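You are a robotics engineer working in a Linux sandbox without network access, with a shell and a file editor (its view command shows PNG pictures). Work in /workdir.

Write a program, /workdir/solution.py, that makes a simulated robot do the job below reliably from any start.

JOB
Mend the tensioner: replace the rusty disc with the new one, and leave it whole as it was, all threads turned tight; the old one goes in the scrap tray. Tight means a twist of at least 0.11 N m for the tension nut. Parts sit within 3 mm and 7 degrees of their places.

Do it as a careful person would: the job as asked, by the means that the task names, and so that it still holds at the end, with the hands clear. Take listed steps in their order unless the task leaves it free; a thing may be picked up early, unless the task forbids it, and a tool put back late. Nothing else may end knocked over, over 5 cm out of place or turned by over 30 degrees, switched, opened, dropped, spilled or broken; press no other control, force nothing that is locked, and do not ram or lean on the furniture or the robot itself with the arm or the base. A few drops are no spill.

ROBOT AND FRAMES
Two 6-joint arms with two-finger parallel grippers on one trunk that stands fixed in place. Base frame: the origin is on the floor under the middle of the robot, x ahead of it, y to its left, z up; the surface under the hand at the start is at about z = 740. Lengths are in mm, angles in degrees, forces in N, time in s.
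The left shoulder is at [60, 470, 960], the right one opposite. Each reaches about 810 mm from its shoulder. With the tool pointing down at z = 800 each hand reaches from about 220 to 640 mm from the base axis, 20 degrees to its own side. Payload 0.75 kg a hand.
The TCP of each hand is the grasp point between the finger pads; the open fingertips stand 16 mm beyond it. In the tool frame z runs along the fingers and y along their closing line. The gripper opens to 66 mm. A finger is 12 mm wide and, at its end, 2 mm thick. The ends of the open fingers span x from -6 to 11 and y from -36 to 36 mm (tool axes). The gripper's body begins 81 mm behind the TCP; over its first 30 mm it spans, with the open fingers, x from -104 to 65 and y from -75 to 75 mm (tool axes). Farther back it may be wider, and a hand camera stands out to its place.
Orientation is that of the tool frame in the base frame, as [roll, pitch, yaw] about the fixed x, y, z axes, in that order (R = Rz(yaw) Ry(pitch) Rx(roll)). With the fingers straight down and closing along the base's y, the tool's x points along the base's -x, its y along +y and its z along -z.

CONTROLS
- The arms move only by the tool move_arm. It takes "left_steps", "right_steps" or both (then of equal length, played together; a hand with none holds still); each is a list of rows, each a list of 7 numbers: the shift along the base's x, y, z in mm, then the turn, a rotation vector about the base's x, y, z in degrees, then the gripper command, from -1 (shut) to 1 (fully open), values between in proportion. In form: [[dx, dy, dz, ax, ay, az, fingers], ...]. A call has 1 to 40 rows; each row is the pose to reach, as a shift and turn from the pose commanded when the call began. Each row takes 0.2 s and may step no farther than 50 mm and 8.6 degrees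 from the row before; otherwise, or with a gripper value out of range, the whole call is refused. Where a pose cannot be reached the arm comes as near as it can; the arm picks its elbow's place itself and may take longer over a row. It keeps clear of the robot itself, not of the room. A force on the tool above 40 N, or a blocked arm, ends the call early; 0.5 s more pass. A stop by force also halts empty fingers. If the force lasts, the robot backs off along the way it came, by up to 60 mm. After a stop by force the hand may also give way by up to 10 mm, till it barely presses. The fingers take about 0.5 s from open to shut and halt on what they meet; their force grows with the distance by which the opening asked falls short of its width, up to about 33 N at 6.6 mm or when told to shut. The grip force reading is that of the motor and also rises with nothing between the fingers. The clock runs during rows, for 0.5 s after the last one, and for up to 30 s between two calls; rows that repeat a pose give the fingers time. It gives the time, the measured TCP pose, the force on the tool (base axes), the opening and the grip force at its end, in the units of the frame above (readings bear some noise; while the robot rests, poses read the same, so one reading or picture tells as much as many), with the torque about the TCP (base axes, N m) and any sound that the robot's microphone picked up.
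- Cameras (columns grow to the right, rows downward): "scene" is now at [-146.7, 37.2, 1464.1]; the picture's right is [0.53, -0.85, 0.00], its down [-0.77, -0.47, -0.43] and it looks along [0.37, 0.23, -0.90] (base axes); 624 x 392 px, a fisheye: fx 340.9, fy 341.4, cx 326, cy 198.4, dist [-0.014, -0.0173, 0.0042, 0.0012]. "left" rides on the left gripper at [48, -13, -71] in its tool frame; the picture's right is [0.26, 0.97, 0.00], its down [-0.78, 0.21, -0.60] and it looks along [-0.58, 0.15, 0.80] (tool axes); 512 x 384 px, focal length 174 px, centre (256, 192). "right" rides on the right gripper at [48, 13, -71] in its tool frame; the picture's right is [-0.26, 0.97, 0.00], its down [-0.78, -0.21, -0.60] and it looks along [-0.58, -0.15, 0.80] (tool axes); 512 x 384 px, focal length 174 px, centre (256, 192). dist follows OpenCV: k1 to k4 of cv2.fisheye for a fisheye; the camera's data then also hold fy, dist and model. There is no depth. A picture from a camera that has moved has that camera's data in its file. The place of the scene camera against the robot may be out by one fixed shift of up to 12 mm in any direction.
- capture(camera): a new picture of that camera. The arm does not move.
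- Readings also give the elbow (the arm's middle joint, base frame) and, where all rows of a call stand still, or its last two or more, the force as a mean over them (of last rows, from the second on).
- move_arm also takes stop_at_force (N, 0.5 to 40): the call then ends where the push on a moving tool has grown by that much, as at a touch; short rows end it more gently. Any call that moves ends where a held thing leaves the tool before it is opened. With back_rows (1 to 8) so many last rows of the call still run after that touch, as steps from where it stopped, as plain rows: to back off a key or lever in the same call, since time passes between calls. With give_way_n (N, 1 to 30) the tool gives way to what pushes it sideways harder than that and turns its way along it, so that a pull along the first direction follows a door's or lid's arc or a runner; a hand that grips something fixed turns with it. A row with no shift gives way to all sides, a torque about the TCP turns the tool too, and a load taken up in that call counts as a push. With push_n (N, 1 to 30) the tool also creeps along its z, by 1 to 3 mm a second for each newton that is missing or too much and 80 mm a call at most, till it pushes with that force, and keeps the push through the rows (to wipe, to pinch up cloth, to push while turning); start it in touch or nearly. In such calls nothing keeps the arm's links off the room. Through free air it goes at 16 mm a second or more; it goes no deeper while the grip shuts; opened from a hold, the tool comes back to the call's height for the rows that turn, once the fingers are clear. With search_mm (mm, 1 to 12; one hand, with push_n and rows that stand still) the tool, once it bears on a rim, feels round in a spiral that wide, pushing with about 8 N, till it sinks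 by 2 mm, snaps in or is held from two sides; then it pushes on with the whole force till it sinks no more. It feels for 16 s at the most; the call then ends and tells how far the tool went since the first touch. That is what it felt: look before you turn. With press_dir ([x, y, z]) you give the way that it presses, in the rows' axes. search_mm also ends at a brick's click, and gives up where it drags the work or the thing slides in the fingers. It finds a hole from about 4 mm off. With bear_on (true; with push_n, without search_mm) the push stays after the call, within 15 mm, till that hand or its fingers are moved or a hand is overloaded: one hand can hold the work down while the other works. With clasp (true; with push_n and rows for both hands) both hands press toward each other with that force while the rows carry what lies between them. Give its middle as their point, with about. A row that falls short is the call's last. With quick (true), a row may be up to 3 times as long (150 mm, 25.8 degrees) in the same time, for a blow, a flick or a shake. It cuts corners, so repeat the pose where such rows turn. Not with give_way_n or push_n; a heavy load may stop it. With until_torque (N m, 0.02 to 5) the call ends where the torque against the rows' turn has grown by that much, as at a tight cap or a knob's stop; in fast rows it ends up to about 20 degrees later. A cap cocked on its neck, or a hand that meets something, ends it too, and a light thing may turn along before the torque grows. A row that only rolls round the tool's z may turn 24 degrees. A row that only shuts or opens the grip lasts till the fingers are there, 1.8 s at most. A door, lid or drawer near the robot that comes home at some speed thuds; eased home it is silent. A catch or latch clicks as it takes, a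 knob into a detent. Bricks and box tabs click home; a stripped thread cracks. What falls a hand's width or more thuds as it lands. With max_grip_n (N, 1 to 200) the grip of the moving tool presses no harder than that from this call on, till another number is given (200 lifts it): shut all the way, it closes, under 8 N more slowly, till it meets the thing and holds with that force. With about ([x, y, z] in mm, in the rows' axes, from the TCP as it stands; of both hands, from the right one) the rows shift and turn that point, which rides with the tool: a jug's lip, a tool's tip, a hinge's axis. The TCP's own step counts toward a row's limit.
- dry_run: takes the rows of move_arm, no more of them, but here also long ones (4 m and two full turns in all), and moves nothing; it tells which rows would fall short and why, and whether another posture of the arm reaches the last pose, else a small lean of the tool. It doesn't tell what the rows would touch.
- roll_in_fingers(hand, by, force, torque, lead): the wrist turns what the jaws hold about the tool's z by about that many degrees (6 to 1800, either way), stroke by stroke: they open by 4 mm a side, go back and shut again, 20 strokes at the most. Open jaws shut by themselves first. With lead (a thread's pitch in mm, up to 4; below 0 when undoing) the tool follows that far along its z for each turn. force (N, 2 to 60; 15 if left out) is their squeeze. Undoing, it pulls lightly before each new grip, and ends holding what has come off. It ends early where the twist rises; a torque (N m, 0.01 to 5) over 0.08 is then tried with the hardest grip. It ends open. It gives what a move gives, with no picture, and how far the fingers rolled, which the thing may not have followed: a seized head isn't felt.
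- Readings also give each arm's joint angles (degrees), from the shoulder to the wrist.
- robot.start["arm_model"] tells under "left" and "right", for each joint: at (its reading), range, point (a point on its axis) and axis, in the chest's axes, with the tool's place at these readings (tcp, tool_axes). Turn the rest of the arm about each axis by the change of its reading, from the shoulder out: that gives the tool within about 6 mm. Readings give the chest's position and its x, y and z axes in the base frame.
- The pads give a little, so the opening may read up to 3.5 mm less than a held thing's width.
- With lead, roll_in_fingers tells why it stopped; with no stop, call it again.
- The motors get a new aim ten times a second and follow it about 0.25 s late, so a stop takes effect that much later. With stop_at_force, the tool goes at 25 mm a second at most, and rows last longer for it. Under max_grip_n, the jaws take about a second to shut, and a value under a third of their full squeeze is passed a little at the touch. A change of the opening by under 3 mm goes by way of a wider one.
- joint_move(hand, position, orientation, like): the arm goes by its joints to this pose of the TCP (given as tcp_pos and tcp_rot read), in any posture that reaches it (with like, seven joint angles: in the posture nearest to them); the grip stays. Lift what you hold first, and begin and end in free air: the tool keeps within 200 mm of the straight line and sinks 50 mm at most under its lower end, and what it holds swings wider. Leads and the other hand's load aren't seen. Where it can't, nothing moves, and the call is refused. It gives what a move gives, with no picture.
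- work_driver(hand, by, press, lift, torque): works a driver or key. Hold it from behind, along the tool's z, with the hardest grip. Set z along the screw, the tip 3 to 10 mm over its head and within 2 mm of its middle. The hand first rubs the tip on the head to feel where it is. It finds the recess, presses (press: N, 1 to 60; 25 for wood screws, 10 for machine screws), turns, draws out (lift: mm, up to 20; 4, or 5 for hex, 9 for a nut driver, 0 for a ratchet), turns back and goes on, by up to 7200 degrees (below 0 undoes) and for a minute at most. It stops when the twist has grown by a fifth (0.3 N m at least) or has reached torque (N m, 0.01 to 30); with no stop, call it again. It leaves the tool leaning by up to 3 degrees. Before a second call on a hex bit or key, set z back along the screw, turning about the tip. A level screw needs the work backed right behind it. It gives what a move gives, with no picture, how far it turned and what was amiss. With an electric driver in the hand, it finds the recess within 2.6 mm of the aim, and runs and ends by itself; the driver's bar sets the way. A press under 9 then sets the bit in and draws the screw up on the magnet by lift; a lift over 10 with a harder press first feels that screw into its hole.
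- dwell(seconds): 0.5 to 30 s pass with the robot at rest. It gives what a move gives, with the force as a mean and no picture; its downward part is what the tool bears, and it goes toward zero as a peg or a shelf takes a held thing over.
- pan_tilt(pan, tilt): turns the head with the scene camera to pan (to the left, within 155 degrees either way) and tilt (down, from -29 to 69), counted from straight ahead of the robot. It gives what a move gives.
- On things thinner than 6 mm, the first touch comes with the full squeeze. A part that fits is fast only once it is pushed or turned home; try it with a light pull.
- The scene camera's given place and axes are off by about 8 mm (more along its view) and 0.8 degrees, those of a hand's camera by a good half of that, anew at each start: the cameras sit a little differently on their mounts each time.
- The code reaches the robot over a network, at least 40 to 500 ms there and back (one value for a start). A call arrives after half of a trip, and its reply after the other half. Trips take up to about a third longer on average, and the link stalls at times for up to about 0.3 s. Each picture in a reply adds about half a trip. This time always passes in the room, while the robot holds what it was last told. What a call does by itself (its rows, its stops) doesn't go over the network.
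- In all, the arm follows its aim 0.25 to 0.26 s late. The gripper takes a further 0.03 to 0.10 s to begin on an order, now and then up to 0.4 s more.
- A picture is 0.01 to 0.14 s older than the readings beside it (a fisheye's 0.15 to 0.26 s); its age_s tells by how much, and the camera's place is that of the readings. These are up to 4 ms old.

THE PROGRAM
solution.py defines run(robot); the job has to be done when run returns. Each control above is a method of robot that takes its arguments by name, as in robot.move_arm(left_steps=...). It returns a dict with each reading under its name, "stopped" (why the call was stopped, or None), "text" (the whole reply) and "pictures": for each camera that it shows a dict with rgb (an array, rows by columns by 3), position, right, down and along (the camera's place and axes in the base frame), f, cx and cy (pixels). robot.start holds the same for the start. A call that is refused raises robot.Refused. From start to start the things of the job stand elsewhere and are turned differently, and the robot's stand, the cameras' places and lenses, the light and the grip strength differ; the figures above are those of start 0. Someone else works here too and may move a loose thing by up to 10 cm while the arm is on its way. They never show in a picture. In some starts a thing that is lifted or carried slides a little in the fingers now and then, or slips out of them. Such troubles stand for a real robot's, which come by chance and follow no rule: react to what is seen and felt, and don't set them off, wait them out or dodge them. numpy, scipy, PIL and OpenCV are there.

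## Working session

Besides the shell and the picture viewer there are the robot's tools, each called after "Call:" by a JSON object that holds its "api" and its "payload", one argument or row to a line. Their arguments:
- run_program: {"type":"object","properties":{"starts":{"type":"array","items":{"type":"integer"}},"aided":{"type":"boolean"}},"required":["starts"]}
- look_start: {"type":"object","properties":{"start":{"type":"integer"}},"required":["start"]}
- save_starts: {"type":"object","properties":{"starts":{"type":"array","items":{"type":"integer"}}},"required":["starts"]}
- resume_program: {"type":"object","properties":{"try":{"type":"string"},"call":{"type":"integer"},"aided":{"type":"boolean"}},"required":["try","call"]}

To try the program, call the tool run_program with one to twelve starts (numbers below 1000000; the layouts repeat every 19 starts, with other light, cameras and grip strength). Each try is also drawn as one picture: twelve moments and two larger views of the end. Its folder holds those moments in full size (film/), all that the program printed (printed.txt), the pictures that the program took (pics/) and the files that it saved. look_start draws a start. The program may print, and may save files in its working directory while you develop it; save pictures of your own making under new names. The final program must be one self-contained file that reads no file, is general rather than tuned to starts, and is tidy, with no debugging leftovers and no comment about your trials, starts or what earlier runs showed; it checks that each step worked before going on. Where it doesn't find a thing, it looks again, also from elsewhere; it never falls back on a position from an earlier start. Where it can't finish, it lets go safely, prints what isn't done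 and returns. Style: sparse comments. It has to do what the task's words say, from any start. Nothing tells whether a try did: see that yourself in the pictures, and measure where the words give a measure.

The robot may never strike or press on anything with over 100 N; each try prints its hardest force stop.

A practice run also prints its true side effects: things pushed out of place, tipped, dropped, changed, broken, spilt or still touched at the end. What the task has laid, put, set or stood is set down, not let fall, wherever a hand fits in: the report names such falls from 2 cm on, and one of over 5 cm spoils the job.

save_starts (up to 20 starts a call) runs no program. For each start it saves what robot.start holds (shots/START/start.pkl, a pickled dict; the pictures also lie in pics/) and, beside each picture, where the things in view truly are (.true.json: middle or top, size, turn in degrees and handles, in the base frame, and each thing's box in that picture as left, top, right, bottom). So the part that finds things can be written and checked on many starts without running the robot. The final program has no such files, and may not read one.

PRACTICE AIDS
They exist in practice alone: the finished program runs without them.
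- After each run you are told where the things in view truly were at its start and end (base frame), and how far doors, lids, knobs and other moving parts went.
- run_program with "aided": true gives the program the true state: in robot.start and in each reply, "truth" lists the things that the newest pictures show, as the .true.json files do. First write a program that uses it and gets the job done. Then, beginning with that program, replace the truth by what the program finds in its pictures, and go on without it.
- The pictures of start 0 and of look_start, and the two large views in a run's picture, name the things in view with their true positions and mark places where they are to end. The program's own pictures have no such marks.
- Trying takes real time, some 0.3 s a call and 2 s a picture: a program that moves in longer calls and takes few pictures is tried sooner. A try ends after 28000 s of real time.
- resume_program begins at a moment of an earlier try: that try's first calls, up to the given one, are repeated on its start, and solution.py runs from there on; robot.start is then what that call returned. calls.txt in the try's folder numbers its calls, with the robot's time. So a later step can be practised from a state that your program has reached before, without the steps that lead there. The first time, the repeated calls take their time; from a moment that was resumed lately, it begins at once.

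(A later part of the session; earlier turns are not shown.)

Call:
{"api": "run_program", "payload": {
  "starts": [800,801,802,803,804,805,806,807,808,809,810,811]
}}

```text
start 800: the program ran to its end; ended at 601 s after 354 calls; force stops 0; side effects: none; picture: runs/059_start800/film.png
truly, at the start (base frame, mm): disc middle [419.0, 26.0, 750.0], turned -169.0 degrees; spring cup middle [340.0, -60.0, 814.0], turned -90.0 degrees; tension spring middle [340.0, -60.0, 826.0], turned -90.0 degrees; tension nut middle [340.0, -60.0, 843.0], turned -90.0 degrees; rusty disc middle [340.0, -60.0, 803.0], turned -90.0 degrees; scrap top [340.0, -195.0, 752.0], turned -90.0 degrees; tensioner block middle [340.0, -60.0, 795.0], turned -90.0 degrees; service board middle [310.0, -60.0, 744.0], turned -90.0 degrees; embroidery hoop middle [504.0, 139.0, 744.0], turned -20.0 degrees; scrap tray middle [340.0, -195.0, 759.0], turned -90.0 degrees; tensioner leaflet middle [630.0, -135.0, 873.0], turned -90.0 degrees; lint roller middle [460.0, 360.0, 766.0], turned -85.0 degrees; sponge middle [550.0, 310.0, 756.0]; embroidery hoop middle [673.0, 152.0, 744.0], turned 40.0 degrees; linen square middle [593.0, -573.0, 753.0], its own corners [[459.0, -440.0, 753.0], [467.0, -697.0, 759.0], [710.0, -698.0, 753.0], [704.0, -442.0, 759.0]], 100% lying open; wool pressing mat middle [590.0, -570.0, 746.0], turned -90.0 degrees
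truly, at the end (base frame, mm): disc middle [337.0, -64.0, 803.0], turned 132.0 degrees; spring cup middle [337.0, -64.0, 814.0], turned -93.0 degrees; tension spring middle [337.0, -64.0, 826.0], turned -96.0 degrees; tension nut middle [337.0, -64.0, 843.0], turned -167.0 degrees; rusty disc middle [341.0, -197.0, 757.0], turned -100.0 degrees; scrap top [342.0, -198.0, 752.0], turned -89.0 degrees; lint roller middle [460.0, 360.0, 766.0], turned -85.0 degrees; scrap tray middle [342.0, -198.0, 759.0], turned -89.0 degrees; sponge middle [550.0, 310.0, 756.0]; linen square middle [593.0, -573.0, 753.0], its own corners [[459.0, -440.0, 753.0], [467.0, -697.0, 759.0], [710.0, -698.0, 753.0], [704.0, -442.0, 759.0]], 100% lying open; wool pressing mat middle [590.0, -570.0, 746.0], turned -90.0 degrees; embroidery hoop middle [504.0, 139.0, 744.0], turned -20.0 degrees; tensioner block middle [337.0, -64.0, 795.0], turned -93.0 degrees; service board middle [310.0, -60.0, 744.0], turned -90.0 degrees; folded fabric middle [670.0, 390.0, 748.0], turned -87.0 degrees; tensioner leaflet middle [630.0, -135.0, 873.0], turned -90.0 degrees
The tensioner is mended, its nut tight at 0.20 N m, the rusty disc in the tray.

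start 801: the program ran to its end; ended at 628 s after 336 calls; force stops 0; side effects: none; picture: runs/059_start801/film.png
truly, at the start (base frame, mm): disc middle [345.0, 151.0, 753.0], turned 102.0 degrees; spring cup middle [390.0, -10.0, 814.0], turned -90.0 degrees; tension spring middle [390.0, -10.0, 826.0], turned -90.0 degrees; tension nut middle [390.0, -10.0, 843.0], turned -90.0 degrees; rusty disc middle [390.0, -10.0, 803.0], turned -90.0 degrees; scrap top [390.0, -145.0, 752.0], turned -90.0 degrees; scrap tray middle [390.0, -145.0, 759.0], turned -90.0 degrees; tensioner block middle [390.0, -10.0, 795.0], turned -90.0 degrees; service board middle [360.0, -10.0, 744.0], turned -90.0 degrees; embroidery hoop middle [554.0, 189.0, 744.0], turned -20.0 degrees; lint roller middle [510.0, 410.0, 766.0], turned -85.0 degrees; tensioner leaflet middle [680.0, -85.0, 873.0], turned -90.0 degrees
truly, at the end (base frame, mm): disc middle [388.0, -14.0, 803.0], turned 153.0 degrees; spring cup middle [389.0, -13.0, 814.0], turned -111.0 degrees; tension nut middle [388.0, -14.0, 843.0], turned -156.0 degrees; rusty disc middle [392.0, -145.0, 757.0], turned -100.0 degrees; scrap top [390.0, -145.0, 752.0], turned -90.0 degrees; lint roller middle [510.0, 410.0, 766.0], turned -85.0 degrees; scrap tray middle [390.0, -145.0, 759.0], turned -90.0 degrees; sponge middle [600.0, 360.0, 756.0]; embroidery hoop middle [554.0, 189.0, 744.0], turned -20.0 degrees; linen square middle [643.0, -523.0, 753.0], its own corners [[509.0, -390.0, 753.0], [517.0, -647.0, 759.0], [760.0, -648.0, 753.0], [754.0, -392.0, 759.0]], 100% lying open; wool pressing mat middle [640.0, -520.0, 746.0], turned -90.0 degrees
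The tensioner is mended, its nut tight at 0.22 N m, the rusty disc in the tray.

start 802: the program ran to its end; ended at 705 s after 367 calls; force stops 0; side effects: none; picture: runs/059_start802/film.png
truly, at the start (base frame, mm): disc middle [424.0, 198.0, 753.0], turned -46.0 degrees; tension nut middle [440.0, 40.0, 843.0], turned -90.0 degrees; scrap top [440.0, -95.0, 752.0], turned -90.0 degrees; scrap tray middle [440.0, -95.0, 759.0], turned -90.0 degrees; tensioner block middle [440.0, 40.0, 795.0], turned -90.0 degrees; service board middle [410.0, 40.0, 744.0], turned -90.0 degrees
truly, at the end (base frame, mm): disc middle [438.0, 42.0, 803.0], turned -55.0 degrees; spring cup middle [438.0, 42.0, 814.0], turned -90.0 degrees; tension nut middle [438.0, 42.0, 843.0], turned -130.0 degrees; rusty disc middle [440.0, -94.0, 757.0], turned -74.0 degrees; scrap top [440.0, -95.0, 752.0], turned -90.0 degrees; lint roller middle [560.0, 460.0, 766.0], turned -85.0 degrees; sponge middle [650.0, 410.0, 756.0]; embroidery hoop middle [604.0, 239.0, 744.0], turned -20.0 degrees; scrap tray middle [440.0, -95.0, 759.0], turned -90.0 degrees
The tensioner is mended, its nut tight at 0.20 N m, the rusty disc in the tray.

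start 803: the program ran to its end; ended at 657 s after 360 calls; force stops 1, the hardest at 40 N; side effects: none; picture: runs/059_start803/film.png
truly, at the start (base frame, mm): disc middle [406.0, 158.0, 753.0], turned -179.0 degrees; tension nut middle [490.0, 90.0, 843.0], turned -90.0 degrees; scrap top [490.0, -45.0, 752.0], turned -90.0 degrees; scrap tray middle [490.0, -45.0, 759.0], turned -90.0 degrees; tensioner block middle [490.0, 90.0, 795.0], turned -90.0 degrees; service board middle [460.0, 90.0, 744.0], turned -90.0 degrees
truly, at the end (base frame, mm): disc middle [481.0, 97.0, 803.0], turned -179.0 degrees; spring cup middle [481.0, 97.0, 814.0], turned -87.0 degrees; tension nut middle [481.0, 97.0, 843.0], turned 175.0 degrees; rusty disc middle [488.0, -44.0, 757.0], turned -105.0 degrees; scrap top [490.0, -46.0, 752.0], turned -90.0 degrees; lint roller middle [610.0, 510.0, 766.0], turned -85.0 degrees; tensioner block middle [481.0, 97.0, 795.0], turned -91.0 degrees; service board middle [460.0, 90.0, 744.0], turned -90.0 degrees; embroidery hoop middle [654.0, 288.0, 744.0], turned -20.0 degrees
The tensioner is mended, its nut tight at 0.22 N m, the rusty disc in the tray.

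start 804: the program ran to its end; ended at 569 s after 333 calls; force stops 0; side effects: none; picture: runs/059_start804/film.png
truly, at the start (base frame, mm): disc middle [396.0, 165.0, 753.0], turned -171.0 degrees; tension nut middle [490.0, 90.0, 843.0], turned -90.0 degrees; rusty disc middle [490.0, 90.0, 803.0], turned -90.0 degrees; scrap top [490.0, -45.0, 752.0], turned -90.0 degrees; tensioner block middle [490.0, 90.0, 795.0], turned -90.0 degrees; service board middle [460.0, 90.0, 744.0], turned -90.0 degrees; scrap tray middle [490.0, -45.0, 759.0], turned -90.0 degrees; embroidery hoop middle [654.0, 289.0, 744.0], turned -20.0 degrees; lint roller middle [610.0, 510.0, 766.0], turned -85.0 degrees
truly, at the end (base frame, mm): disc middle [480.0, 96.0, 803.0], turned -127.0 degrees; spring cup middle [480.0, 97.0, 814.0], turned -99.0 degrees; tension nut middle [479.0, 96.0, 843.0], turned -134.0 degrees; rusty disc middle [489.0, -43.0, 757.0], turned -89.0 degrees; scrap top [491.0, -45.0, 752.0], turned -90.0 degrees; lint roller middle [610.0, 510.0, 766.0], turned -85.0 degrees; tensioner block middle [479.0, 96.0, 795.0], turned -99.0 degrees; service board middle [461.0, 90.0, 744.0], turned -90.0 degrees; embroidery hoop middle [654.0, 289.0, 744.0], turned -20.0 degrees
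The tensioner is mended, its nut tight at 0.21 N m, the rusty disc in the tray.

start 805: the program ran to its end; ended at 701 s after 402 calls; force stops 0; side effects: none; picture: runs/059_start805/film.png
truly, at the start (base frame, mm): disc middle [470.0, 47.0, 750.0], turned -163.0 degrees; spring cup middle [390.0, -10.0, 814.0], turned -90.0 degrees; tension spring middle [390.0, -10.0, 826.0], turned -90.0 degrees; tension nut middle [390.0, -10.0, 843.0], turned -90.0 degrees; rusty disc middle [390.0, -10.0, 803.0], turned -90.0 degrees; scrap top [390.0, -145.0, 752.0], turned -90.0 degrees; scrap tray middle [390.0, -145.0, 759.0], turned -90.0 degrees; tensioner block middle [390.0, -10.0, 795.0], turned -90.0 degrees; service board middle [360.0, -10.0, 744.0], turned -90.0 degrees; tensioner leaflet middle [680.0, -85.0, 873.0], turned -90.0 degrees; embroidery hoop middle [554.0, 189.0, 744.0], turned -20.0 degrees; lint roller middle [510.0, 410.0, 766.0], turned -85.0 degrees; linen square middle [643.0, -523.0, 753.0], its own corners [[509.0, -390.0, 753.0], [517.0, -647.0, 759.0], [760.0, -648.0, 753.0], [754.0, -392.0, 759.0]], 100% lying open; wool pressing mat middle [640.0, -520.0, 746.0], turned -90.0 degrees
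truly, at the end (base frame, mm): disc middle [389.0, -13.0, 803.0], turned 129.0 degrees; spring cup middle [389.0, -13.0, 814.0], turned -85.0 degrees; tension spring middle [389.0, -14.0, 826.0], turned -28.0 degrees; tension nut middle [389.0, -14.0, 843.0], turned -150.0 degrees; rusty disc middle [389.0, -142.0, 757.0], turned -83.0 degrees; scrap top [390.0, -144.0, 752.0], turned -90.0 degrees; lint roller middle [510.0, 410.0, 766.0], turned -85.0 degrees; scrap tray middle [390.0, -144.0, 759.0], turned -90.0 degrees; sponge middle [600.0, 360.0, 756.0]; embroidery hoop middle [554.0, 189.0, 744.0], turned -20.0 degrees; linen square middle [643.0, -523.0, 753.0], its own corners [[509.0, -390.0, 753.0], [517.0, -647.0, 759.0], [760.0, -648.0, 753.0], [754.0, -392.0, 759.0]], 100% lying open; wool pressing mat middle [640.0, -520.0, 746.0], turned -90.0 degrees
The tensioner is mended, its nut tight at 0.21 N m, the rusty disc in the tray.

start 806: the program ran to its end; ended at 805 s after 362 calls; force stops 0; side effects: none; picture: runs/059_start806/film.png
truly, at the start (base frame, mm): disc middle [407.0, 135.0, 751.0], turned 40.0 degrees; spring cup middle [340.0, -60.0, 814.0], turned -90.0 degrees; tension nut middle [340.0, -60.0, 843.0], turned -90.0 degrees; rusty disc middle [340.0, -60.0, 803.0], turned -90.0 degrees; scrap top [340.0, -195.0, 752.0], turned -90.0 degrees; tensioner block middle [340.0, -60.0, 795.0], turned -90.0 degrees; service board middle [310.0, -60.0, 744.0], turned -90.0 degrees; embroidery hoop middle [504.0, 139.0, 744.0], turned -20.0 degrees; scrap tray middle [340.0, -195.0, 759.0], turned -90.0 degrees; tensioner leaflet middle [630.0, -135.0, 873.0], turned -90.0 degrees; lint roller middle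 [460.0, 360.0, 766.0], turned -85.0 degrees; sponge middle [550.0, 310.0, 756.0]; embroidery hoop middle [673.0, 152.0, 744.0], turned 40.0 degrees
truly, at the end (base frame, mm): disc middle [336.0, -67.0, 803.0], turned 43.0 degrees; tension spring middle [337.0, -67.0, 826.0], turned 26.0 degrees; tension nut middle [336.0, -67.0, 843.0], turned -137.0 degrees; rusty disc middle [339.0, -195.0, 757.0], turned -101.0 degrees; scrap top [340.0, -195.0, 752.0], turned -90.0 degrees; lint roller middle [460.0, 360.0, 766.0], turned -85.0 degrees; scrap tray middle [340.0, -195.0, 759.0], turned -90.0 degrees; sponge middle [550.0, 310.0, 756.0]; linen square middle [593.0, -573.0, 753.0], its own corners [[459.0, -440.0, 753.0], [467.0, -697.0, 759.0], [710.0, -698.0, 753.0], [704.0, -442.0, 759.0]], 100% lying open; wool pressing mat middle [590.0, -570.0, 746.0], turned -90.0 degrees; tensioner block middle [336.0, -67.0, 795.0], turned -91.0 degrees; embroidery hoop middle [504.0, 139.0, 744.0], turned -20.0 degrees; folded fabric middle [670.0, 390.0, 748.0], turned -87.0 degrees; service board middle [310.0, -60.0, 744.0], turned -90.0 degrees; tensioner leaflet middle [630.0, -135.0, 873.0], turned -90.0 degrees
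The tensioner is mended, its nut tight at 0.22 N m, the rusty disc in the tray.

start 807: the program ran to its end; ended at 626 s after 333 calls; force stops 0; side effects: none; picture: runs/059_start807/film.png
truly, at the start (base frame, mm): disc middle [345.0, 97.0, 753.0], turned 2.0 degrees; spring cup middle [440.0, -10.0, 814.0], turned -90.0 degrees; tension spring middle [440.0, -10.0, 826.0], turned -90.0 degrees; tension nut middle [440.0, -10.0, 843.0], turned -90.0 degrees; rusty disc middle [440.0, -10.0, 803.0], turned -90.0 degrees; scrap top [440.0, -145.0, 752.0], turned -90.0 degrees; tensioner block middle [440.0, -10.0, 795.0], turned -90.0 degrees; service board middle [410.0, -10.0, 744.0], turned -90.0 degrees; scrap tray middle [440.0, -145.0, 759.0], turned -90.0 degrees; embroidery hoop middle [604.0, 189.0, 744.0], turned -20.0 degrees; lint roller middle [560.0, 410.0, 766.0], turned -85.0 degrees; sponge middle [650.0, 360.0, 756.0]
truly, at the end (base frame, mm): disc middle [428.0, -25.0, 803.0], turned -10.0 degrees; spring cup middle [428.0, -25.0, 814.0], turned -90.0 degrees; tension spring middle [428.0, -25.0, 826.0], turned -91.0 degrees; tension nut middle [427.0, -25.0, 843.0], turned -46.0 degrees; rusty disc middle [440.0, -144.0, 757.0], turned -90.0 degrees; scrap top [440.0, -144.0, 752.0], turned -90.0 degrees; lint roller middle [560.0, 410.0, 766.0], turned -85.0 degrees; scrap tray middle [440.0, -144.0, 759.0], turned -90.0 degrees; sponge middle [650.0, 360.0, 756.0]; embroidery hoop middle [604.0, 189.0, 744.0], turned -20.0 degrees
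The tensioner is mended, its nut tight at 0.20 N m, the rusty disc in the tray.

start 808: the program ran to its end; ended at 740 s after 353 calls; force stops 0; side effects: none; picture: runs/059_start808/film.png
truly, at the start (base frame, mm): disc middle [260.0, 109.0, 753.0], turned 82.0 degrees; spring cup middle [340.0, -10.0, 814.0], turned -90.0 degrees; tension nut middle [340.0, -10.0, 843.0], turned -90.0 degrees; rusty disc middle [340.0, -10.0, 803.0], turned -90.0 degrees; scrap top [340.0, -145.0, 752.0], turned -90.0 degrees; tensioner block middle [340.0, -10.0, 795.0], turned -90.0 degrees; scrap tray middle [340.0, -145.0, 759.0], turned -90.0 degrees; service board middle [310.0, -10.0, 744.0], turned -90.0 degrees; embroidery hoop middle [504.0, 189.0, 744.0], turned -20.0 degrees; tensioner leaflet middle [630.0, -85.0, 873.0], turned -90.0 degrees
truly, at the end (base frame, mm): disc middle [337.0, -43.0, 803.0], turned 58.0 degrees; spring cup middle [337.0, -43.0, 814.0], turned -126.0 degrees; tension nut middle [338.0, -43.0, 843.0], turned -145.0 degrees; rusty disc middle [337.0, -154.0, 757.0], turned -130.0 degrees; scrap top [339.0, -154.0, 752.0], turned -91.0 degrees; lint roller middle [460.0, 410.0, 766.0], turned -85.0 degrees; sponge middle [550.0, 360.0, 756.0]; scrap tray middle [339.0, -154.0, 759.0], turned -91.0 degrees; embroidery hoop middle [504.0, 189.0, 744.0], turned -20.0 degrees; linen square middle [593.0, -523.0, 753.0], its own corners [[459.0, -390.0, 753.0], [467.0, -647.0, 759.0], [710.0, -648.0, 753.0], [704.0, -392.0, 759.0]], 100% lying open; wool pressing mat middle [590.0, -520.0, 746.0], turned -90.0 degrees; tensioner block middle [338.0, -43.0, 795.0], turned -113.0 degrees; folded fabric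 middle [670.0, 440.0, 748.0], turned -87.0 degrees
The tensioner is mended, its nut tight at 0.24 N m, the rusty disc in the tray.

start 809: the program ran to its end; ended at 586 s after 342 calls; force stops 0; side effects: none; picture: runs/059_start809/film.png
truly, at the start (base frame, mm): disc middle [410.0, 77.0, 753.0], turned 30.0 degrees; spring cup middle [490.0, 90.0, 814.0], turned -90.0 degrees; tension spring middle [490.0, 90.0, 826.0], turned -90.0 degrees; tension nut middle [490.0, 90.0, 843.0], turned -90.0 degrees; rusty disc middle [490.0, 90.0, 803.0], turned -90.0 degrees; scrap top [494.0, 274.0, 752.0], turned -173.0 degrees; scrap tray middle [494.0, 274.0, 759.0], turned -173.0 degrees; tensioner block middle [490.0, 90.0, 795.0], turned -90.0 degrees; service board middle [460.0, 90.0, 744.0], turned -90.0 degrees; embroidery hoop middle [654.0, 289.0, 744.0], turned -20.0 degrees; lint roller middle [610.0, 510.0, 766.0], turned -85.0 degrees; sponge middle [700.0, 460.0, 756.0]
truly, at the end (base frame, mm): disc middle [486.0, 98.0, 803.0], turned 44.0 degrees; spring cup middle [485.0, 98.0, 814.0], turned -90.0 degrees; tension nut middle [485.0, 98.0, 843.0], turned -146.0 degrees; rusty disc middle [493.0, 274.0, 757.0], turned -70.0 degrees; scrap top [494.0, 274.0, 752.0], turned -174.0 degrees; scrap tray middle [494.0, 274.0, 759.0], turned -174.0 degrees; lint roller middle [610.0, 510.0, 766.0], turned -85.0 degrees; tensioner block middle [485.0, 98.0, 795.0], turned -90.0 degrees; service board middle [460.0, 90.0, 744.0], turned -90.0 degrees; embroidery hoop middle [654.0, 289.0, 744.0], turned -20.0 degrees
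The tensioner is mended, its nut tight at 0.20 N m, the rusty disc in the tray.

start 810: the program ran to its end; ended at 659 s after 346 calls; force stops 0; side effects: none; picture: runs/059_start810/film.png
truly, at the start (base frame, mm): disc middle [304.0, 107.0, 753.0], turned 150.0 degrees; spring cup middle [390.0, -10.0, 814.0], turned -90.0 degrees; tension spring middle [390.0, -10.0, 826.0], turned -90.0 degrees; tension nut middle [390.0, -10.0, 843.0], turned -90.0 degrees; rusty disc middle [390.0, -10.0, 803.0], turned -90.0 degrees; scrap top [390.0, -145.0, 752.0], turned -90.0 degrees; scrap tray middle [390.0, -145.0, 759.0], turned -90.0 degrees; tensioner block middle [390.0, -10.0, 795.0], turned -90.0 degrees; service board middle [360.0, -10.0, 744.0], turned -90.0 degrees; tensioner leaflet middle [680.0, -85.0, 873.0], turned -90.0 degrees
truly, at the end (base frame, mm): disc middle [386.0, -14.0, 803.0], turned 111.0 degrees; spring cup middle [386.0, -14.0, 814.0], turned -91.0 degrees; tension spring middle [386.0, -14.0, 826.0], turned -92.0 degrees; tension nut middle [386.0, -14.0, 843.0], turned -146.0 degrees; rusty disc middle [391.0, -147.0, 757.0], turned -68.0 degrees; scrap top [390.0, -145.0, 752.0], turned -90.0 degrees; lint roller middle [510.0, 410.0, 766.0], turned -85.0 degrees; scrap tray middle [390.0, -145.0, 759.0], turned -90.0 degrees; sponge middle [600.0, 360.0, 756.0]; embroidery hoop middle [554.0, 189.0, 744.0], turned -20.0 degrees; linen square middle [643.0, -523.0, 753.0], its own corners [[509.0, -390.0, 753.0], [517.0, -647.0, 759.0], [760.0, -648.0, 753.0], [754.0, -392.0, 759.0]], 100% lying open; wool pressing mat middle [640.0, -520.0, 746.0], turned -90.0 degrees
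The tensioner is mended, its nut tight at 0.19 N m, the rusty disc in the tray.

start 811: the program ran to its end; ended at 604 s after 325 calls; force stops 0; side effects: none; picture: runs/059_start811/film.png
truly, at the start (base frame, mm): disc middle [361.0, -54.0, 753.0], turned -164.0 degrees; tension nut middle [440.0, -60.0, 843.0], turned -90.0 degrees; rusty disc middle [440.0, -60.0, 803.0], turned -90.0 degrees; scrap top [463.0, 100.0, 752.0], turned 127.0 degrees; scrap tray middle [463.0, 100.0, 759.0], turned 127.0 degrees; tensioner block middle [440.0, -60.0, 795.0], turned -90.0 degrees; service board middle [410.0, -60.0, 744.0], turned -90.0 degrees; embroidery hoop middle [604.0, 139.0, 744.0], turned -20.0 degrees; lint roller middle [560.0, 360.0, 766.0], turned -85.0 degrees; sponge middle [650.0, 310.0, 756.0]
truly, at the end (base frame, mm): disc middle [438.0, -62.0, 803.0], turned -162.0 degrees; spring cup middle [438.0, -63.0, 814.0], turned -91.0 degrees; tension nut middle [437.0, -63.0, 843.0], turned -136.0 degrees; rusty disc middle [463.0, 99.0, 757.0], turned -62.0 degrees; scrap top [463.0, 100.0, 752.0], turned 127.0 degrees; lint roller middle [560.0, 360.0, 766.0], turned -85.0 degrees; scrap tray middle [463.0, 100.0, 759.0], turned 127.0 degrees; sponge middle [650.0, 310.0, 756.0]; tensioner block middle [437.0, -63.0, 795.0], turned -90.0 degrees; service board middle [410.0, -60.0, 744.0], turned -90.0 degrees
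The tensioner is mended, its nut tight at 0.22 N m, the rusty disc in the tray.
```

View /workdir/runs/059_start808/film.png

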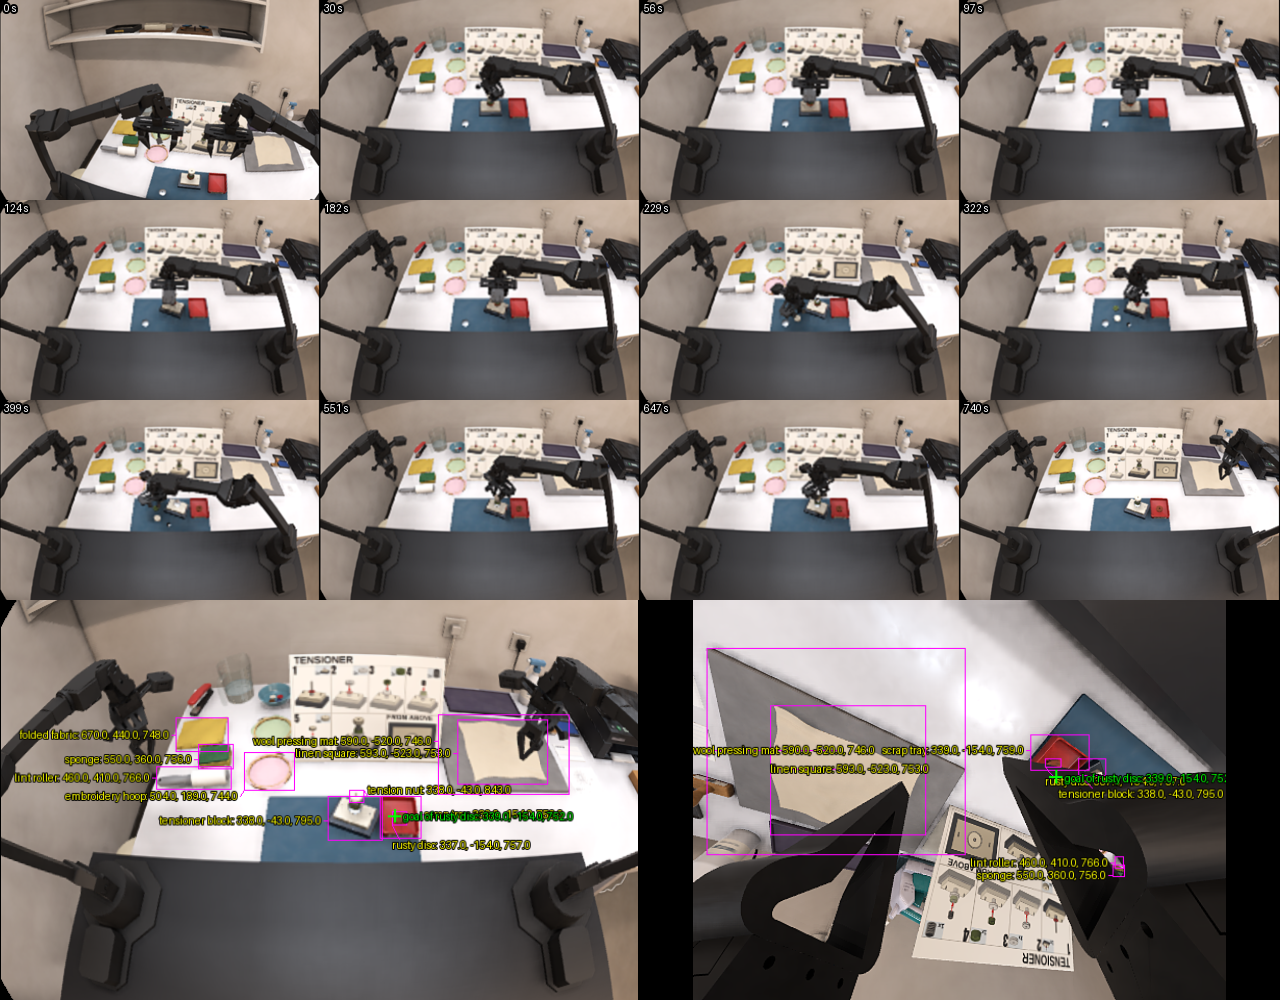

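```bash
cd /workdir && cp solution.py solution_059.py && rm -rf src_059 && cp -r src src_059 && ls runs/059_start808 && cat runs/059_start808/printed.txt && head -5 runs/059_start808/calls.txt | cut -c1-300; grep -n -i -E "stop|force" runs/059_start803/calls.txt | cut -c1-250 | head -10
```

```text
calls.txt
film
film.png
pics
printed.txt
solution.py
The tensioner is mended, its nut tight at 0.24 N m, the rusty disc in the tray.
1 2.1 s joint_move
2 4.4 s joint_move
3 6.0 s pan_tilt
4 7.4 s dwell
5 7.9 s capture
```

```bash
cd /workdir && sed -n 1,140p runs/059_start808/calls.txt | awk '{printf "%s:%s:%s  ", $1,$2,$4} NR%8==0{print ""}'; echo; ls runs/059_start808/pics | grep png | head -70 | tr '\n' ' '; echo; cat dev/tilts.py | head -30
```

```text
1:2.1:joint_move  2:4.4:joint_move  3:6.0:pan_tilt  4:7.4:dwell  5:7.9:capture  6:12.7:move_arm  7:13.1:capture  8:18.0:move_arm  
9:18.4:capture  10:20.0:move_arm  11:23.7:move_arm  12:24.1:capture  13:26.7:move_arm  14:28.6:move_arm  15:30.3:move_arm  16:35.2:move_arm  
17:35.6:capture  18:39.6:move_arm  19:44.5:move_arm  20:44.9:capture  21:48.9:move_arm  22:50.6:move_arm  23:55.6:move_arm  24:55.9:capture  
25:59.9:move_arm  26:61.6:move_arm  27:66.6:move_arm  28:66.9:capture  29:71.1:move_arm  30:76.0:move_arm  31:76.5:capture  32:80.5:move_arm  
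33:82.2:move_arm  34:87.0:move_arm  35:87.5:capture  36:91.4:move_arm  37:96.6:move_arm  38:97.0:capture  39:100.9:move_arm  40:102.6:move_arm  
41:107.6:move_arm  42:108.9:move_arm  43:111.2:move_arm  44:111.6:capture  45:115.8:move_arm  46:117.5:move_arm  47:119.2:move_arm  48:124.1:move_arm  
49:125.4:move_arm  50:127.7:move_arm  51:128.1:capture  52:132.1:move_arm  53:133.4:move_arm  54:135.4:move_arm  55:136.7:move_arm  56:143.7:move_arm  
57:144.1:capture  58:147.0:move_arm  59:147.4:capture  60:152.0:move_arm  61:152.4:capture  62:154.0:move_arm  63:156.9:move_arm  64:157.3:capture  
65:160.1:move_arm  66:162.0:move_arm  67:166.9:move_arm  68:168.2:move_arm  69:170.6:move_arm  70:170.9:capture  71:175.0:move_arm  72:176.7:move_arm  
73:181.6:move_arm  74:182.9:move_arm  75:185.2:move_arm  76:185.6:capture  77:189.7:move_arm  78:191.4:move_arm  79:193.2:move_arm  80:198.1:move_arm  
81:199.4:move_arm  82:201.7:move_arm  83:202.0:capture  84:203.8:move_arm  85:204.2:capture  86:211.8:move_arm  87:212.2:capture  88:216.1:move_arm  
89:218.6:move_arm  90:220.7:move_arm  91:223.0:move_arm  92:224.3:move_arm  93:226.6:move_arm  94:227.0:capture  95:228.6:move_arm  96:233.3:move_arm  
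97:233.7:capture  98:235.8:move_arm  99:237.5:move_arm  100:239.0:move_arm  101:241.8:move_arm  102:244.1:move_arm  103:244.5:capture  104:249.0:move_arm  
105:249.4:capture  106:254.1:move_arm  107:254.5:capture  108:258.3:move_arm  109:261.0:move_arm  110:262.3:move_arm  111:264.6:move_arm  112:265.0:capture  
113:266.6:move_arm  114:271.1:move_arm  115:271.5:capture  116:273.9:move_arm  117:275.6:move_arm  118:277.1:move_arm  119:279.8:move_arm  120:282.5:move_arm  
121:282.9:capture  122:287.3:move_arm  123:287.7:capture  124:293.7:move_arm  125:294.1:capture  126:298.1:move_arm  127:300.4:move_arm  128:302.3:move_arm  
129:303.6:move_arm  130:305.9:move_arm  131:306.4:capture  132:307.9:move_arm  133:312.6:move_arm  134:313.0:capture  135:315.4:move_arm  136:317.3:move_arm  
137:318.8:move_arm  138:321.6:move_arm  139:324.3:move_arm  140:326.4:move_arm  
000_left.png 000_right.png 000_scene.png 006_scene.png 008_right.png 011_right.png 016_right.png 022_right.png 027_right.png 032_right.png 038_right.png 043_right.png 048_right.png 053_right.png 061_right.png 070_right.png 078_right.png 080_right.png 083_right.png 086_right.png 094_right.png 101_right.png 110_right.png 112_right.png 114_right.png 122_right.png 126_right.png 133_right.png 135_right.png 137_right.png 143_right.png 147_right.png 153_right.png 156_right.png 158_right.png 165_right.png 168_right.png 176_right.png 178_right.png 184_right.png 187_right.png 189_right.png 193_right.png 195_right.png 210_right.png 214_right.png 221_right.png 224_right.png 227_right.png 243_right.png 246_right.png 249_right.png 252_right.png 255_right.png 265_right.png 269_right.png 272_right.png 275_right.png 277_right.png 286_right.png 290_right.png 296_right.png 301_right.png 305_right.png 310_right.png 314_right.png 318_right.png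 353_right.png 380_right.png 400_right.png 
import json,glob,sys,numpy as np
def tilts(run):
    out=[]
    for f in sorted(glob.glob(f'{run}/pics/*.json'),key=lambda s:int(s.split('/')[-1].split('_')[0])):
        if 'scene' in f or 'true' in f: continue
        j=json.load(open(f)); s=1 if 'left' in f else -1
        M=np.array([[0.26*s,0.97,0],[-0.78,0.21*s,-0.6],[-0.58,0.15*s,0.8]]).T
        R=np.array([j['right'],j['down'],j['along']]).T@np.linalg.inv(M)
        p=np.array(j['position'])-R@[48,-13*s,-71]
        out.append((f.split('/')[-1][:-5],p,np.degrees(R[:2,2])))
    return out
if __name__=='__main__':
    for n,p,t in tilts(sys.argv[1]): print(n,p.round(0),t.round(1))
```

```bash
cd /workdir && wc -l src/*.py && grep -n "def \|^class " src/40*.py src/50_job.py
```

```text
   80 src/10_base.py
  219 src/20_view.py
  272 src/30_parts.py
  299 src/40_arm.py
  671 src/50_job.py
 1541 total
src/40_arm.py:1:class Chain:
src/40_arm.py:4:    def __init__(self, model, chest):
src/40_arm.py:14:    def forward(self, q, jacobian=False):
src/40_arm.py:26:    def inverse(self, pose, q):
src/40_arm.py:38:    def blend(self, q, pose):
src/40_arm.py:46:class Arm:
src/40_arm.py:49:    def __init__(self, robot, side):
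src/40_arm.py:67:    def read(self, reply):
src/40_arm.py:73:    def twist(self):
src/40_arm.py:77:    def pose(self, q=None, error=None):
src/40_arm.py:83:    def where(self, point):
src/40_arm.py:87:    def shoulder(self):
src/40_arm.py:90:    def distance(self, spot):
src/40_arm.py:94:    def heading(self, spot):
src/40_arm.py:98:    def within_reach(self, target, axes, point, elbow):
src/40_arm.py:111:    def joints_for(self, target, axes, point, near):
src/40_arm.py:117:    def reaches(self, target, axes, point):
src/40_arm.py:121:    def lag(self, q, way):
src/40_arm.py:130:    def jump(self, pose):
src/40_arm.py:137:    def send(self, commands, openings=None, **options):
src/40_arm.py:154:    def resume(self):
src/40_arm.py:161:    def follow(self, path, learn=True):
src/40_arm.py:181:    def line(self, q, target, axes, point, stride):
src/40_arm.py:198:    def move(self, target, axes, point, stride=20.0, learn=True):
src/40_arm.py:202:    def nudge(self, target, point, level_only, extra):
src/40_arm.py:219:    def settle(self, target, axes, point, across, along):
src/40_arm.py:238:    def fingers(self, opening, rows=2, **options):
src/40_arm.py:241:    def roll(self, by, opening, stride=23.0, **options):
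src/40_arm.py:252:    def look(self):
src/40_arm.py:279:    def eye(self, error):
src/40_arm.py:283:    def match(self, view, error, reaches):
src/40_arm.py:284:        def misfit(error):
src/40_arm.py:296:    def post(self, height):
src/50_job.py:1:def hand_points(gap):
src/50_job.py:9:def level_gaps(points, things):
src/50_job.py:16:def room(points, things):
src/50_job.py:21:class Job:
src/50_job.py:27:    def __init__(self, robot):
src/50_job.py:47:    def things(self, skip=()):
src/50_job.py:68:    def stance(self, arm, target, point, gap, penalty, skip=()):
src/50_job.py:85:    def travel(self, target, axes, point):
src/50_job.py:108:    def rise(self, height):
src/50_job.py:116:    def use(self, arm):
src/50_job.py:134:    def withdraw(self, arm):
src/50_job.py:139:    def survey(self):
src/50_job.py:162:    def face_post(self):
src/50_job.py:169:    def post_stance(self, axis):
src/50_job.py:175:    def awry(self, part, axis):
src/50_job.py:179:    def lookouts(self):
src/50_job.py:187:    def notice(self, view):
src/50_job.py:199:    def unhidden(self, view, points):
src/50_job.py:203:    def in_sight(self, view, place):
src/50_job.py:208:    def see(self, view, part):
src/50_job.py:225:    def on_post(self, view, part, guesses=()):
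src/50_job.py:238:    def over_post(self, height, point):
src/50_job.py:251:    def locate(self, part):
src/50_job.py:266:    def grip(self, part, force=FULL_GRIP):
src/50_job.py:274:    def held_points(self):
src/50_job.py:280:    def check_grip(self):
src/50_job.py:284:    def look_in_hand(self):
src/50_job.py:304:    def release(self):
src/50_job.py:311:    def pick(self, part):
src/50_job.py:315:        def askew(axes):
src/50_job.py:350:    def set_down(self, spot, ground, axes):
src/50_job.py:364:    def level_stance(self, spot, ground):
src/50_job.py:370:    def park(self):
src/50_job.py:390:    def in_tray(self, part):
src/50_job.py:394:    def scrap(self):
src/50_job.py:418:    def pull_off(self, part):
src/50_job.py:443:    def put_on(self):
src/50_job.py:473:    def slide_down(self):
src/50_job.py:492:    def wind_back(self, turn):
src/50_job.py:498:    def nut_height(self, rise=0.0):
src/50_job.py:507:    def draw_near(self):
src/50_job.py:530:    def nut_follows(self):
src/50_job.py:548:    def unscrew(self):
src/50_job.py:561:    def start_thread(self):
src/50_job.py:572:    def tighten(self, nut):
src/50_job.py:592:    def snug(self, most):
src/50_job.py:611:    def bring(self, part, done, when_held, when_on_post):
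src/50_job.py:638:    def steps(self):
src/50_job.py:649:    def finish(self):
src/50_job.py:660:def run(robot):
```

```bash
cd /workdir && sed -n 160,310p src/50_job.py && sed -n 415,671p src/50_job.py
```

```text
        raise Trouble("the scrap tray or the new disc is not to be seen")

    def face_post(self):
        """Choose how the hand stands at the post, and so how parts must sit in it."""
        top = self.worker.post(POST_TOP)
        self.upright = self.worker.within_reach(top, down(self.worker.heading(top)), TIP * UP, 43)
        self.lean = angle_between(self.upright[:, 2], -UP)
        self.square = UP @ self.upright

    def post_stance(self, axis):
        """Tool axes at the post for a part that sits in the hand along this axis."""
        off = angle_between(axis, self.square)
        turn = unit(np.cross(self.upright @ axis, UP)) * max(0.7 * off, off - 1)
        return self.worker.within_reach(self.worker.post(POST_TOP), rot(turn) @ self.upright, TIP * UP, 41)

    def awry(self, part, axis):
        """By how many degrees a part held along this axis is too slanted to be put on."""
        return max(angle_between(self.post_stance(axis) @ axis, UP) - 6, angle_between(axis, self.square) - part.slant)

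    def lookouts(self):
        """Pictures of the board and its surroundings from one place after another."""
        for arm in sorted(self.arms, key=lambda arm: arm is not self.arm):
            self.use(arm)
            for x, y, turn in ((-40, 10, -60), (-60, 120, 0), (-40, -80, -90), (-50, 40, -160), (20, 160, -45)):
                self.travel((x, y * arm.sign, 930), down(turn * arm.sign), np.zeros(3))
                yield arm.look()

    def notice(self, view):
        """Note the tray and any loose part that this picture shows."""
        tray = find_tray(view, self.tray)
        self.tray = self.tray if tray is None else tray
        loose = [part for part in self.parts if not part.on_post and part is not self.held]
        for part in loose:
            if part.place is not None and self.in_sight(view, part.place) and not self.see(view, part):
                part.place = None
        for part in loose:
            if part.place is None:
                self.see(view, part)

    def unhidden(self, view, points):
        rays = np.vstack([points + share * (view.pose[0] - points) for share in np.arange(0.05, 0.7, 0.03)])
        return room(rays, self.things([part for part in self.parts if not part.on_post] + ["tray"])) > 3

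    def in_sight(self, view, place):
        points = place + 22 * ring(UP, 8)
        return (not view.hidden(view.project(points)).any() and self.unhidden(view, points)
                and unit(view.pose[0] - place)[2] > 0.7 and norm(view.pose[0] - place) < 300)

    def see(self, view, part):
        """Fit a loose part where it is thought to be or, if that is not known, anywhere."""
        if part.place is None:
            others = self.things([part, "tray"])[1:]
            fits = [fit_loose(view, part, spot, False, self.tray) for spot in odd_spots(view, part.radius)
                    if unit(view.pose[0] - spot)[2] > 0.55 and level_gaps(spot[None], others).min() > 0
                    and self.unhidden(view, spot) and sum(norm(spot - decoy) < 20 for decoy in part.decoys) < 2]
        elif not any(fits := [fit_loose(view, part, part.place, True, self.tray)]):
            fits = [fit_loose(view, part, spot, True, self.tray) for spot in part.place + 9 * ring(UP, 5)]
        fits = [fit for fit in fits if fit]
        if fits:
            part.place, part.axis, _ = max(fits, key=lambda fit: fit[2])
            flat = np.ptp(floor(part.place + 0.6 * part.radius * ring(UP, 8), self.tray)) == 0
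            if abs(part.axis[2]) > (0.96 if flat else 0.99):
                part.axis = UP * np.sign(part.axis[2])
        return bool(fits)

    def on_post(self, view, part, guesses=()):
        """Whether the picture shows the part on the post; the nut is sought along it or near these places."""
        place, axis, share = self.worker.post(part.seat), UP, 1
        if part is self.nut:
            guesses = guesses or [(place + rise * UP, 0.7) for rise in (0, 3, 6)]
            fits = [fit_part(view, part, guess, UP, np.diag([slack, slack, 2]), 2.2 * slack, 4 + 2 * slack)
                    for guess, slack in guesses]
            place, axis, share = max(fits, key=lambda fit: fit[2] + 0.08 * (fit is fits[0]))
        part.on_post = share > 0.44 and hue_of(view, place) == part.hues[0]
        if part.on_post:
            part.place, part.axis = place, axis
        return part.on_post

    def over_post(self, height, point):
        """Hover over the post and look; the block is sought anew if it has moved."""
        arm = self.arm
        for _ in range(3):
            self.travel(arm.post(height), self.post_stance(self.held_axis) if self.held else self.upright, point)
            view = self.look_in_hand() if self.held else arm.look()
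            if view.shows_plate:
                return view
            self.rise(930)
            arm.error[9:] = find_block(arm.look(), arm.error[9:])
            self.face_post()
        raise Trouble("the tensioner is not to be seen")

    def locate(self, part):
        """Find a part that has gone astray."""
        for _ in range(2):
            self.use(self.worker)
            if self.on_post(self.over_post(870, TIP * UP), part):
                return
            for view in self.lookouts():
                self.notice(view)
                if part.place is not None:
                    return
            part.decoys.clear()
        raise Trouble(f"the {part.name} is not to be seen")

    # Holding

    def grip(self, part, force=FULL_GRIP):
        arm = self.arm
        place, axes = arm.pose()
        self.held, self.held_view = part, None
        self.held_point, self.held_axis = (part.place - place) @ axes * [1, 0, 1], part.axis @ axes
        arm.fingers(0, 3, max_grip_n=force)
        self.check_grip()

    def held_points(self):
        """Samples of the held part's two faces in the tool frame."""
        return np.vstack([self.held_point + end * self.held.height * self.held_axis
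                          + share * self.held.radius * ring(self.held_axis, 12)
                          for end in (-0.5, 0.5) for share in (0.4, 1)])

    def check_grip(self):
        if self.held and not -5 < self.arm.gap - 2 * self.held.radius < 2:
            raise Slip

    def look_in_hand(self):
        """See how the held part sits in the fingers, anew if it has slid."""
        view, part = self.arm.look(), self.held
        place, axes = view.tool
        expected = place + axes @ (self.held_point * [1, 0, 1])
        hole = view.project(expected + part.hole[1] * axes @ self.held_axis)
        if self.held_view is None or not unmoved(self.held_view, view, hole, int(2 * part.hole[0] + 5)):
            fits = []
            for shift, turn in ((0, 0), (4, 0), (0, 20), (0, -20), (4, 20), (4, -20), (8, 0), (2, 45), (2, -45)):
                fits.append(fit_part(view, part, expected + shift * axes[:, 2],
                                     axes @ rot([0, turn, 0]) @ self.held_axis, axes * [2, 0.4, 2], 4))
                if fits[0][2] > 0.55:
                    break
            middle, axis, share = max(fits, key=lambda fit: fit[2] + 0.15 * (fit is fits[0]))
            if share > 0.35:
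                self.held_point, self.held_axis = (middle - place) @ axes, unit(axis @ axes * [1, 0.3, 1])
                self.held_view = view
        view.hide(place + self.held_points() @ axes.T)
        return view

    def release(self):
        """Open the fingers and note where the part was left."""
        arm, part = self.arm, self.held
        part.place, part.axis = arm.where(self.held_point), arm.pose()[1] @ self.held_axis
        self.held = None
        arm.fingers(2 * part.radius + 12)


    # The post

    def pull_off(self, part):
        self.use(self.worker)
        arm = self.arm
        arm.fingers(2 * part.radius + 12)
        view = self.over_post(max(POST_TOP, part.seat + part.height / 2 + 6) + 16, part.hold)
        if not self.on_post(view, part):
            raise Slip
        if part is self.nut:
            self.unscrew()
        elif arm.settle(part.place, self.upright, part.hold, 0.9, 1.0):
            self.grip(part)
        else:
            return
        for _ in range(8):
            place = arm.where(self.held_point)
            if place[2] > POST_TOP + part.height / 2 + 7:
                part.on_post = False
                self.look_in_hand()
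                if arm.where(self.held_point)[2] > POST_TOP + part.height / 2 + 5:
                    return
            arm.move(arm.post(min(place[2] + 22, POST_TOP + part.height / 2 + 12)), arm.pose()[1],
                     self.held_point, 4, False)
            self.check_grip()
        raise Trouble(f"the {part.name} does not come off")

    def put_on(self):
        """Lower the held part over the post, trying a little to each side if it meets the tip."""
        arm, part = self.arm, self.held
        touch = POST_TOP - 0.7 + part.height / 2
        for offset in np.vstack([np.zeros((2, 3)), 1.3 * ring(UP, 4), 2.4 * ring(UP, 6)]):
            self.over_post(touch + 13, self.held_point)
            if self.awry(part, self.held_axis) > 0:
                part.slant += 2
                break
            axes = self.post_stance(self.held_axis)
            arm.settle(arm.post(touch + 5.5) + offset, axes, self.held_point, 1.5, 2.5)
            arm.settle(arm.post(touch + 3) + offset, axes, self.held_point, 0.45, 1.3)
            for depth in (3.5, 4.5):
                if arm.where(self.held_point)[2] > touch + (1.3 if part is self.nut else -2.5):
                    arm.move(arm.post(touch - depth) + offset, arm.pose()[1], self.held_point, 1.5, False)
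                    self.check_grip()
                *beside, above = arm.where(self.held_point) - arm.post(touch)
                glanced_off = norm(beside) > 2.2 + norm(offset) / 3
                if glanced_off:
                    break
            if part is self.nut:
                if not glanced_off and self.start_thread():
                    return
            elif above < -2.5 and self.slide_down():
                return
            arm.move(arm.where(self.held_point) * [1, 1, 0] + (touch + 13) * UP, axes, self.held_point, 3, False)
            self.check_grip()
            self.held_view = None
        self.park()

    def slide_down(self):
        arm, part = self.arm, self.held
        stalls = 0
        while stalls < 3 and (height := arm.where(self.held_point)[2]) > part.seat + 1.5:
            step = 7 if stalls or height > POST_TOP + part.height / 2 - 8 else 16
            arm.move(arm.post(max(height - step, part.seat - 0.5)), arm.pose()[1], self.held_point, 2.5, False)
            self.check_grip()
            stalls += arm.where(self.held_point)[2] > height - 1
        if arm.where(self.held_point)[2] > POST_TOP + part.height / 2 - 10:
            return False
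        self.release()
        self.rise(POST_TOP + 10)
        part.on_post = self.on_post(arm.look(), part)
        if not part.on_post:
            raise Slip
        return True

    # The nut

    def wind_back(self, turn):
        """Open the fingers and set them round the nut, turned by this much."""
        arm, axes = self.arm, self.upright @ rot(-turn * UP)
        arm.roll(turn + arm.spin * arm.q[5], 2 * self.nut.radius + 12)
        arm.settle(arm.post(self.nut.place[2]), axes, self.nut.hold, 0.8, 2.2)

    def nut_height(self, rise=0.0):
        """How high the nut's underside is, after the fingers that hold it have risen by so much."""
        arm, nut = self.arm, self.nut
        view = arm.look()
        guesses = [(arm.post(nut.place[2]), 0.7), (np.r_[arm.where(nut.hold)[:2], nut.place[2] + rise], 2)]
        if not self.on_post(view, nut, guesses):
            raise Slip
        return nut.place[2] - nut.height / 2

    def draw_near(self):
        """Ease the block by its nut: nearer if the hand cannot stand upright at it, back if it has strayed."""
        arm, nut = self.arm, self.nut
        self.face_post()
        place = arm.post(nut.place[2])
        goal = place + unit((arm.shoulder() - place) * [1, 1, 0]) * (2.1 * self.lean + 7)
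        goal[:2] *= min(1, self.MOST_SHIFT / norm(goal[:2]))
        well_placed = self.lean < 1.5 and norm(place[:2]) < self.STRAYED
        if well_placed or norm(goal - place) < 8 or nut.place[2] > nut.seat + 3:
            return
        axes = arm.within_reach(place, self.upright, nut.hold, 65)
        self.wind_back(0)
        arm.settle(place, axes, nut.hold, 1.2, 2)
        arm.fingers(0, 3, max_grip_n=self.FULL_GRIP)
        for target in (place + 4 * UP, goal + 4 * UP, goal):
            arm.move(target, axes, nut.hold, 2.5, False)
        arm.error[9:11] = arm.where(nut.hold)[:2]
        arm.fingers(2 * nut.radius + 12)
        self.rise(POST_TOP + 20)
        if not self.on_post(self.over_post(POST_TOP + 25, TIP * UP), nut):
            raise Slip
        self.face_post()

    def nut_follows(self):
        """Pull lightly: a free nut comes along, on a caught one the fingers slide."""
        arm, nut = self.arm, self.nut
        arm.fingers(0, max_grip_n=self.SLIDING_GRIP)
        start = arm.where(nut.hold)
        for _ in range(3):
            place, height = arm.where(nut.hold), nut.place[2]
            arm.move(place + 7 * UP, arm.pose()[1], nut.hold, 2, False)
            try:
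                if self.nut_height(arm.where(nut.hold)[2] - place[2]) > POST_TOP + 3.5:
                    return True
            except Slip:
                arm.move(arm.post(start[2]), arm.pose()[1], nut.hold, 2, False)
                raise
            if nut.place[2] < height + 2 and not arm.reply["stopped"]:
                break
        return False

    def unscrew(self):
        arm, nut = self.arm, self.nut
        for stroke in range(30):
            self.draw_near()
            swing = 120 - 8 * min(self.lean, 7)
            self.wind_back(-swing)
            self.wound -= arm.roll(2 * swing, 0, 16, max_grip_n=self.LIGHT_GRIP if stroke else self.FIRM_GRIP)
            if nut.place[2] - nut.height / 2 < POST_TOP - (2.5 if -self.wound > self.FREE_RUN else 0.7):
                self.nut_height()
            elif self.nut_follows():
                return self.grip(nut)
        raise Trouble("the nut does not come undone")

    def start_thread(self):
        arm, nut = self.arm, self.nut
        self.wound = -arm.roll(-150 + 10 * min(self.lean, 7), 0, 10, max_grip_n=self.FIRM_GRIP)
        self.check_grip()
        nut.place = arm.where(self.held_point)
        if self.nut_follows():
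            self.grip(nut)
            return False
        self.held, nut.on_post = None, True
        return True

    def tighten(self, nut):
        """Run the nut down in long strokes, then feel for its seat."""
        arm = self.arm
        for _ in range(30):
            self.draw_near()
            swing = 104 - 7 * min(self.lean, 7)
            self.wind_back(swing)
            if self.wound + 2 * swing < self.FREE_RUN and nut.place[2] > nut.seat + 1.2:
                self.wound -= arm.roll(-2 * swing, 0, 12, max_grip_n=self.LIGHT_GRIP)
                self.drag.append(arm.twist())
            elif twist := self.snug(2 * swing):
                arm.fingers(2 * nut.radius + 12)
                self.rise(POST_TOP + 20)
                if self.nut_height() > nut.seat - nut.height / 2 + 2.5:
                    raise Trouble("the nut jams above its seat")
                self.twist = twist
                return
            self.nut_height()
        raise Trouble("the nut does not come tight")

    def snug(self, most):
        """One stroke in steps, short ones once the nut resists; gives the twist if it is surely enough."""
        arm = self.arm
        arm.fingers(0, 3, max_grip_n=self.FIRM_GRIP)
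        command, end, twists = arm.q - arm.lag(arm.q, 0), self.wound + most, []
        while self.wound < end and len(twists) < 30:
            step = 3 if max(twists[-2:], default=1) > 0.07 else 10
            self.wound += step
            command[5] += step * arm.spin
            if not arm.send([command] * 2) or arm.gap < 2 * self.nut.radius - 5:
                break
            twists.append(arm.twist() - np.median(self.drag))
            for count in range(2, len(twists) + 1):
                if np.mean(twists[-count:]) > self.TIGHT + 3 * self.TWIST_NOISE / np.sqrt(count):
                    return np.mean(twists[-count:])
        return None

    # The whole job

    def bring(self, part, done, when_held, when_on_post):
        """Work on a part until it is as it should be, making up for slips."""
        self.wanted = self.worker
        for _ in range(16):
            try:
                if self.held:
                    if self.arm is self.wanted:
                        when_held()
                    else:
                        self.park()
                elif part.place is None and not part.on_post:
                    self.locate(part)
                elif done(part):
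                    return
                elif part.on_post:
                    when_on_post(part)
                else:
                    self.pick(part)
                    if self.held and part is not self.rusty and self.awry(part, self.held_axis) > 3:
                        self.park()
            except Slip:
                self.held, part.place, part.on_post = None, None, False
                self.arm.fingers(2 * part.radius + 12)
                self.rise(865)
                self.arm.fingers(OPEN)
        raise Trouble(f"the {part.name} keeps going astray")

    def steps(self):
        yield "find the tensioner, the tray and the new disc", self.survey
        for part in (self.nut, self.spring, self.cup):
            yield f"take off the {part.name}", partial(
                self.bring, part, lambda part: not part.on_post and not self.in_tray(part), self.park, self.pull_off)
        yield "put the rusty disc in the tray", partial(
            self.bring, self.rusty, lambda part: not part.on_post and self.in_tray(part), self.scrap, self.pull_off)
        for part in (self.disc, self.cup, self.spring, self.nut):
            yield f"put on the {part.name}", partial(self.bring, part, lambda part: part.on_post, self.put_on, None)
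        yield "tighten the nut", partial(self.bring, self.nut, lambda _: self.twist, self.put_on, self.tighten)

    def finish(self):
        """Put down whatever is held and take the hand clear."""
        if self.held and not self.held.on_post:
            with suppress(Trouble, Slip, self.robot.Refused):
                self.park()
        if self.arm:
            with suppress(Trouble, self.robot.Refused):
                self.arm.fingers(max(self.arm.opening, min(OPEN, self.arm.gap + 12)))
                self.use(None)


def run(robot):
    job = Job(robot)
    steps = list(job.steps())
    try:
        while steps:
            steps[0][1]()
            steps.pop(0)
        print(f"The tensioner is mended, its nut tight at {job.twist:.2f} N m, the rusty disc in the tray.")
    except (Trouble, robot.Refused) as trouble:
        print(f"Stopped: {trouble}. Not done: {'; '.join(name for name, _ in steps)}.")
    finally:
        job.finish()
```

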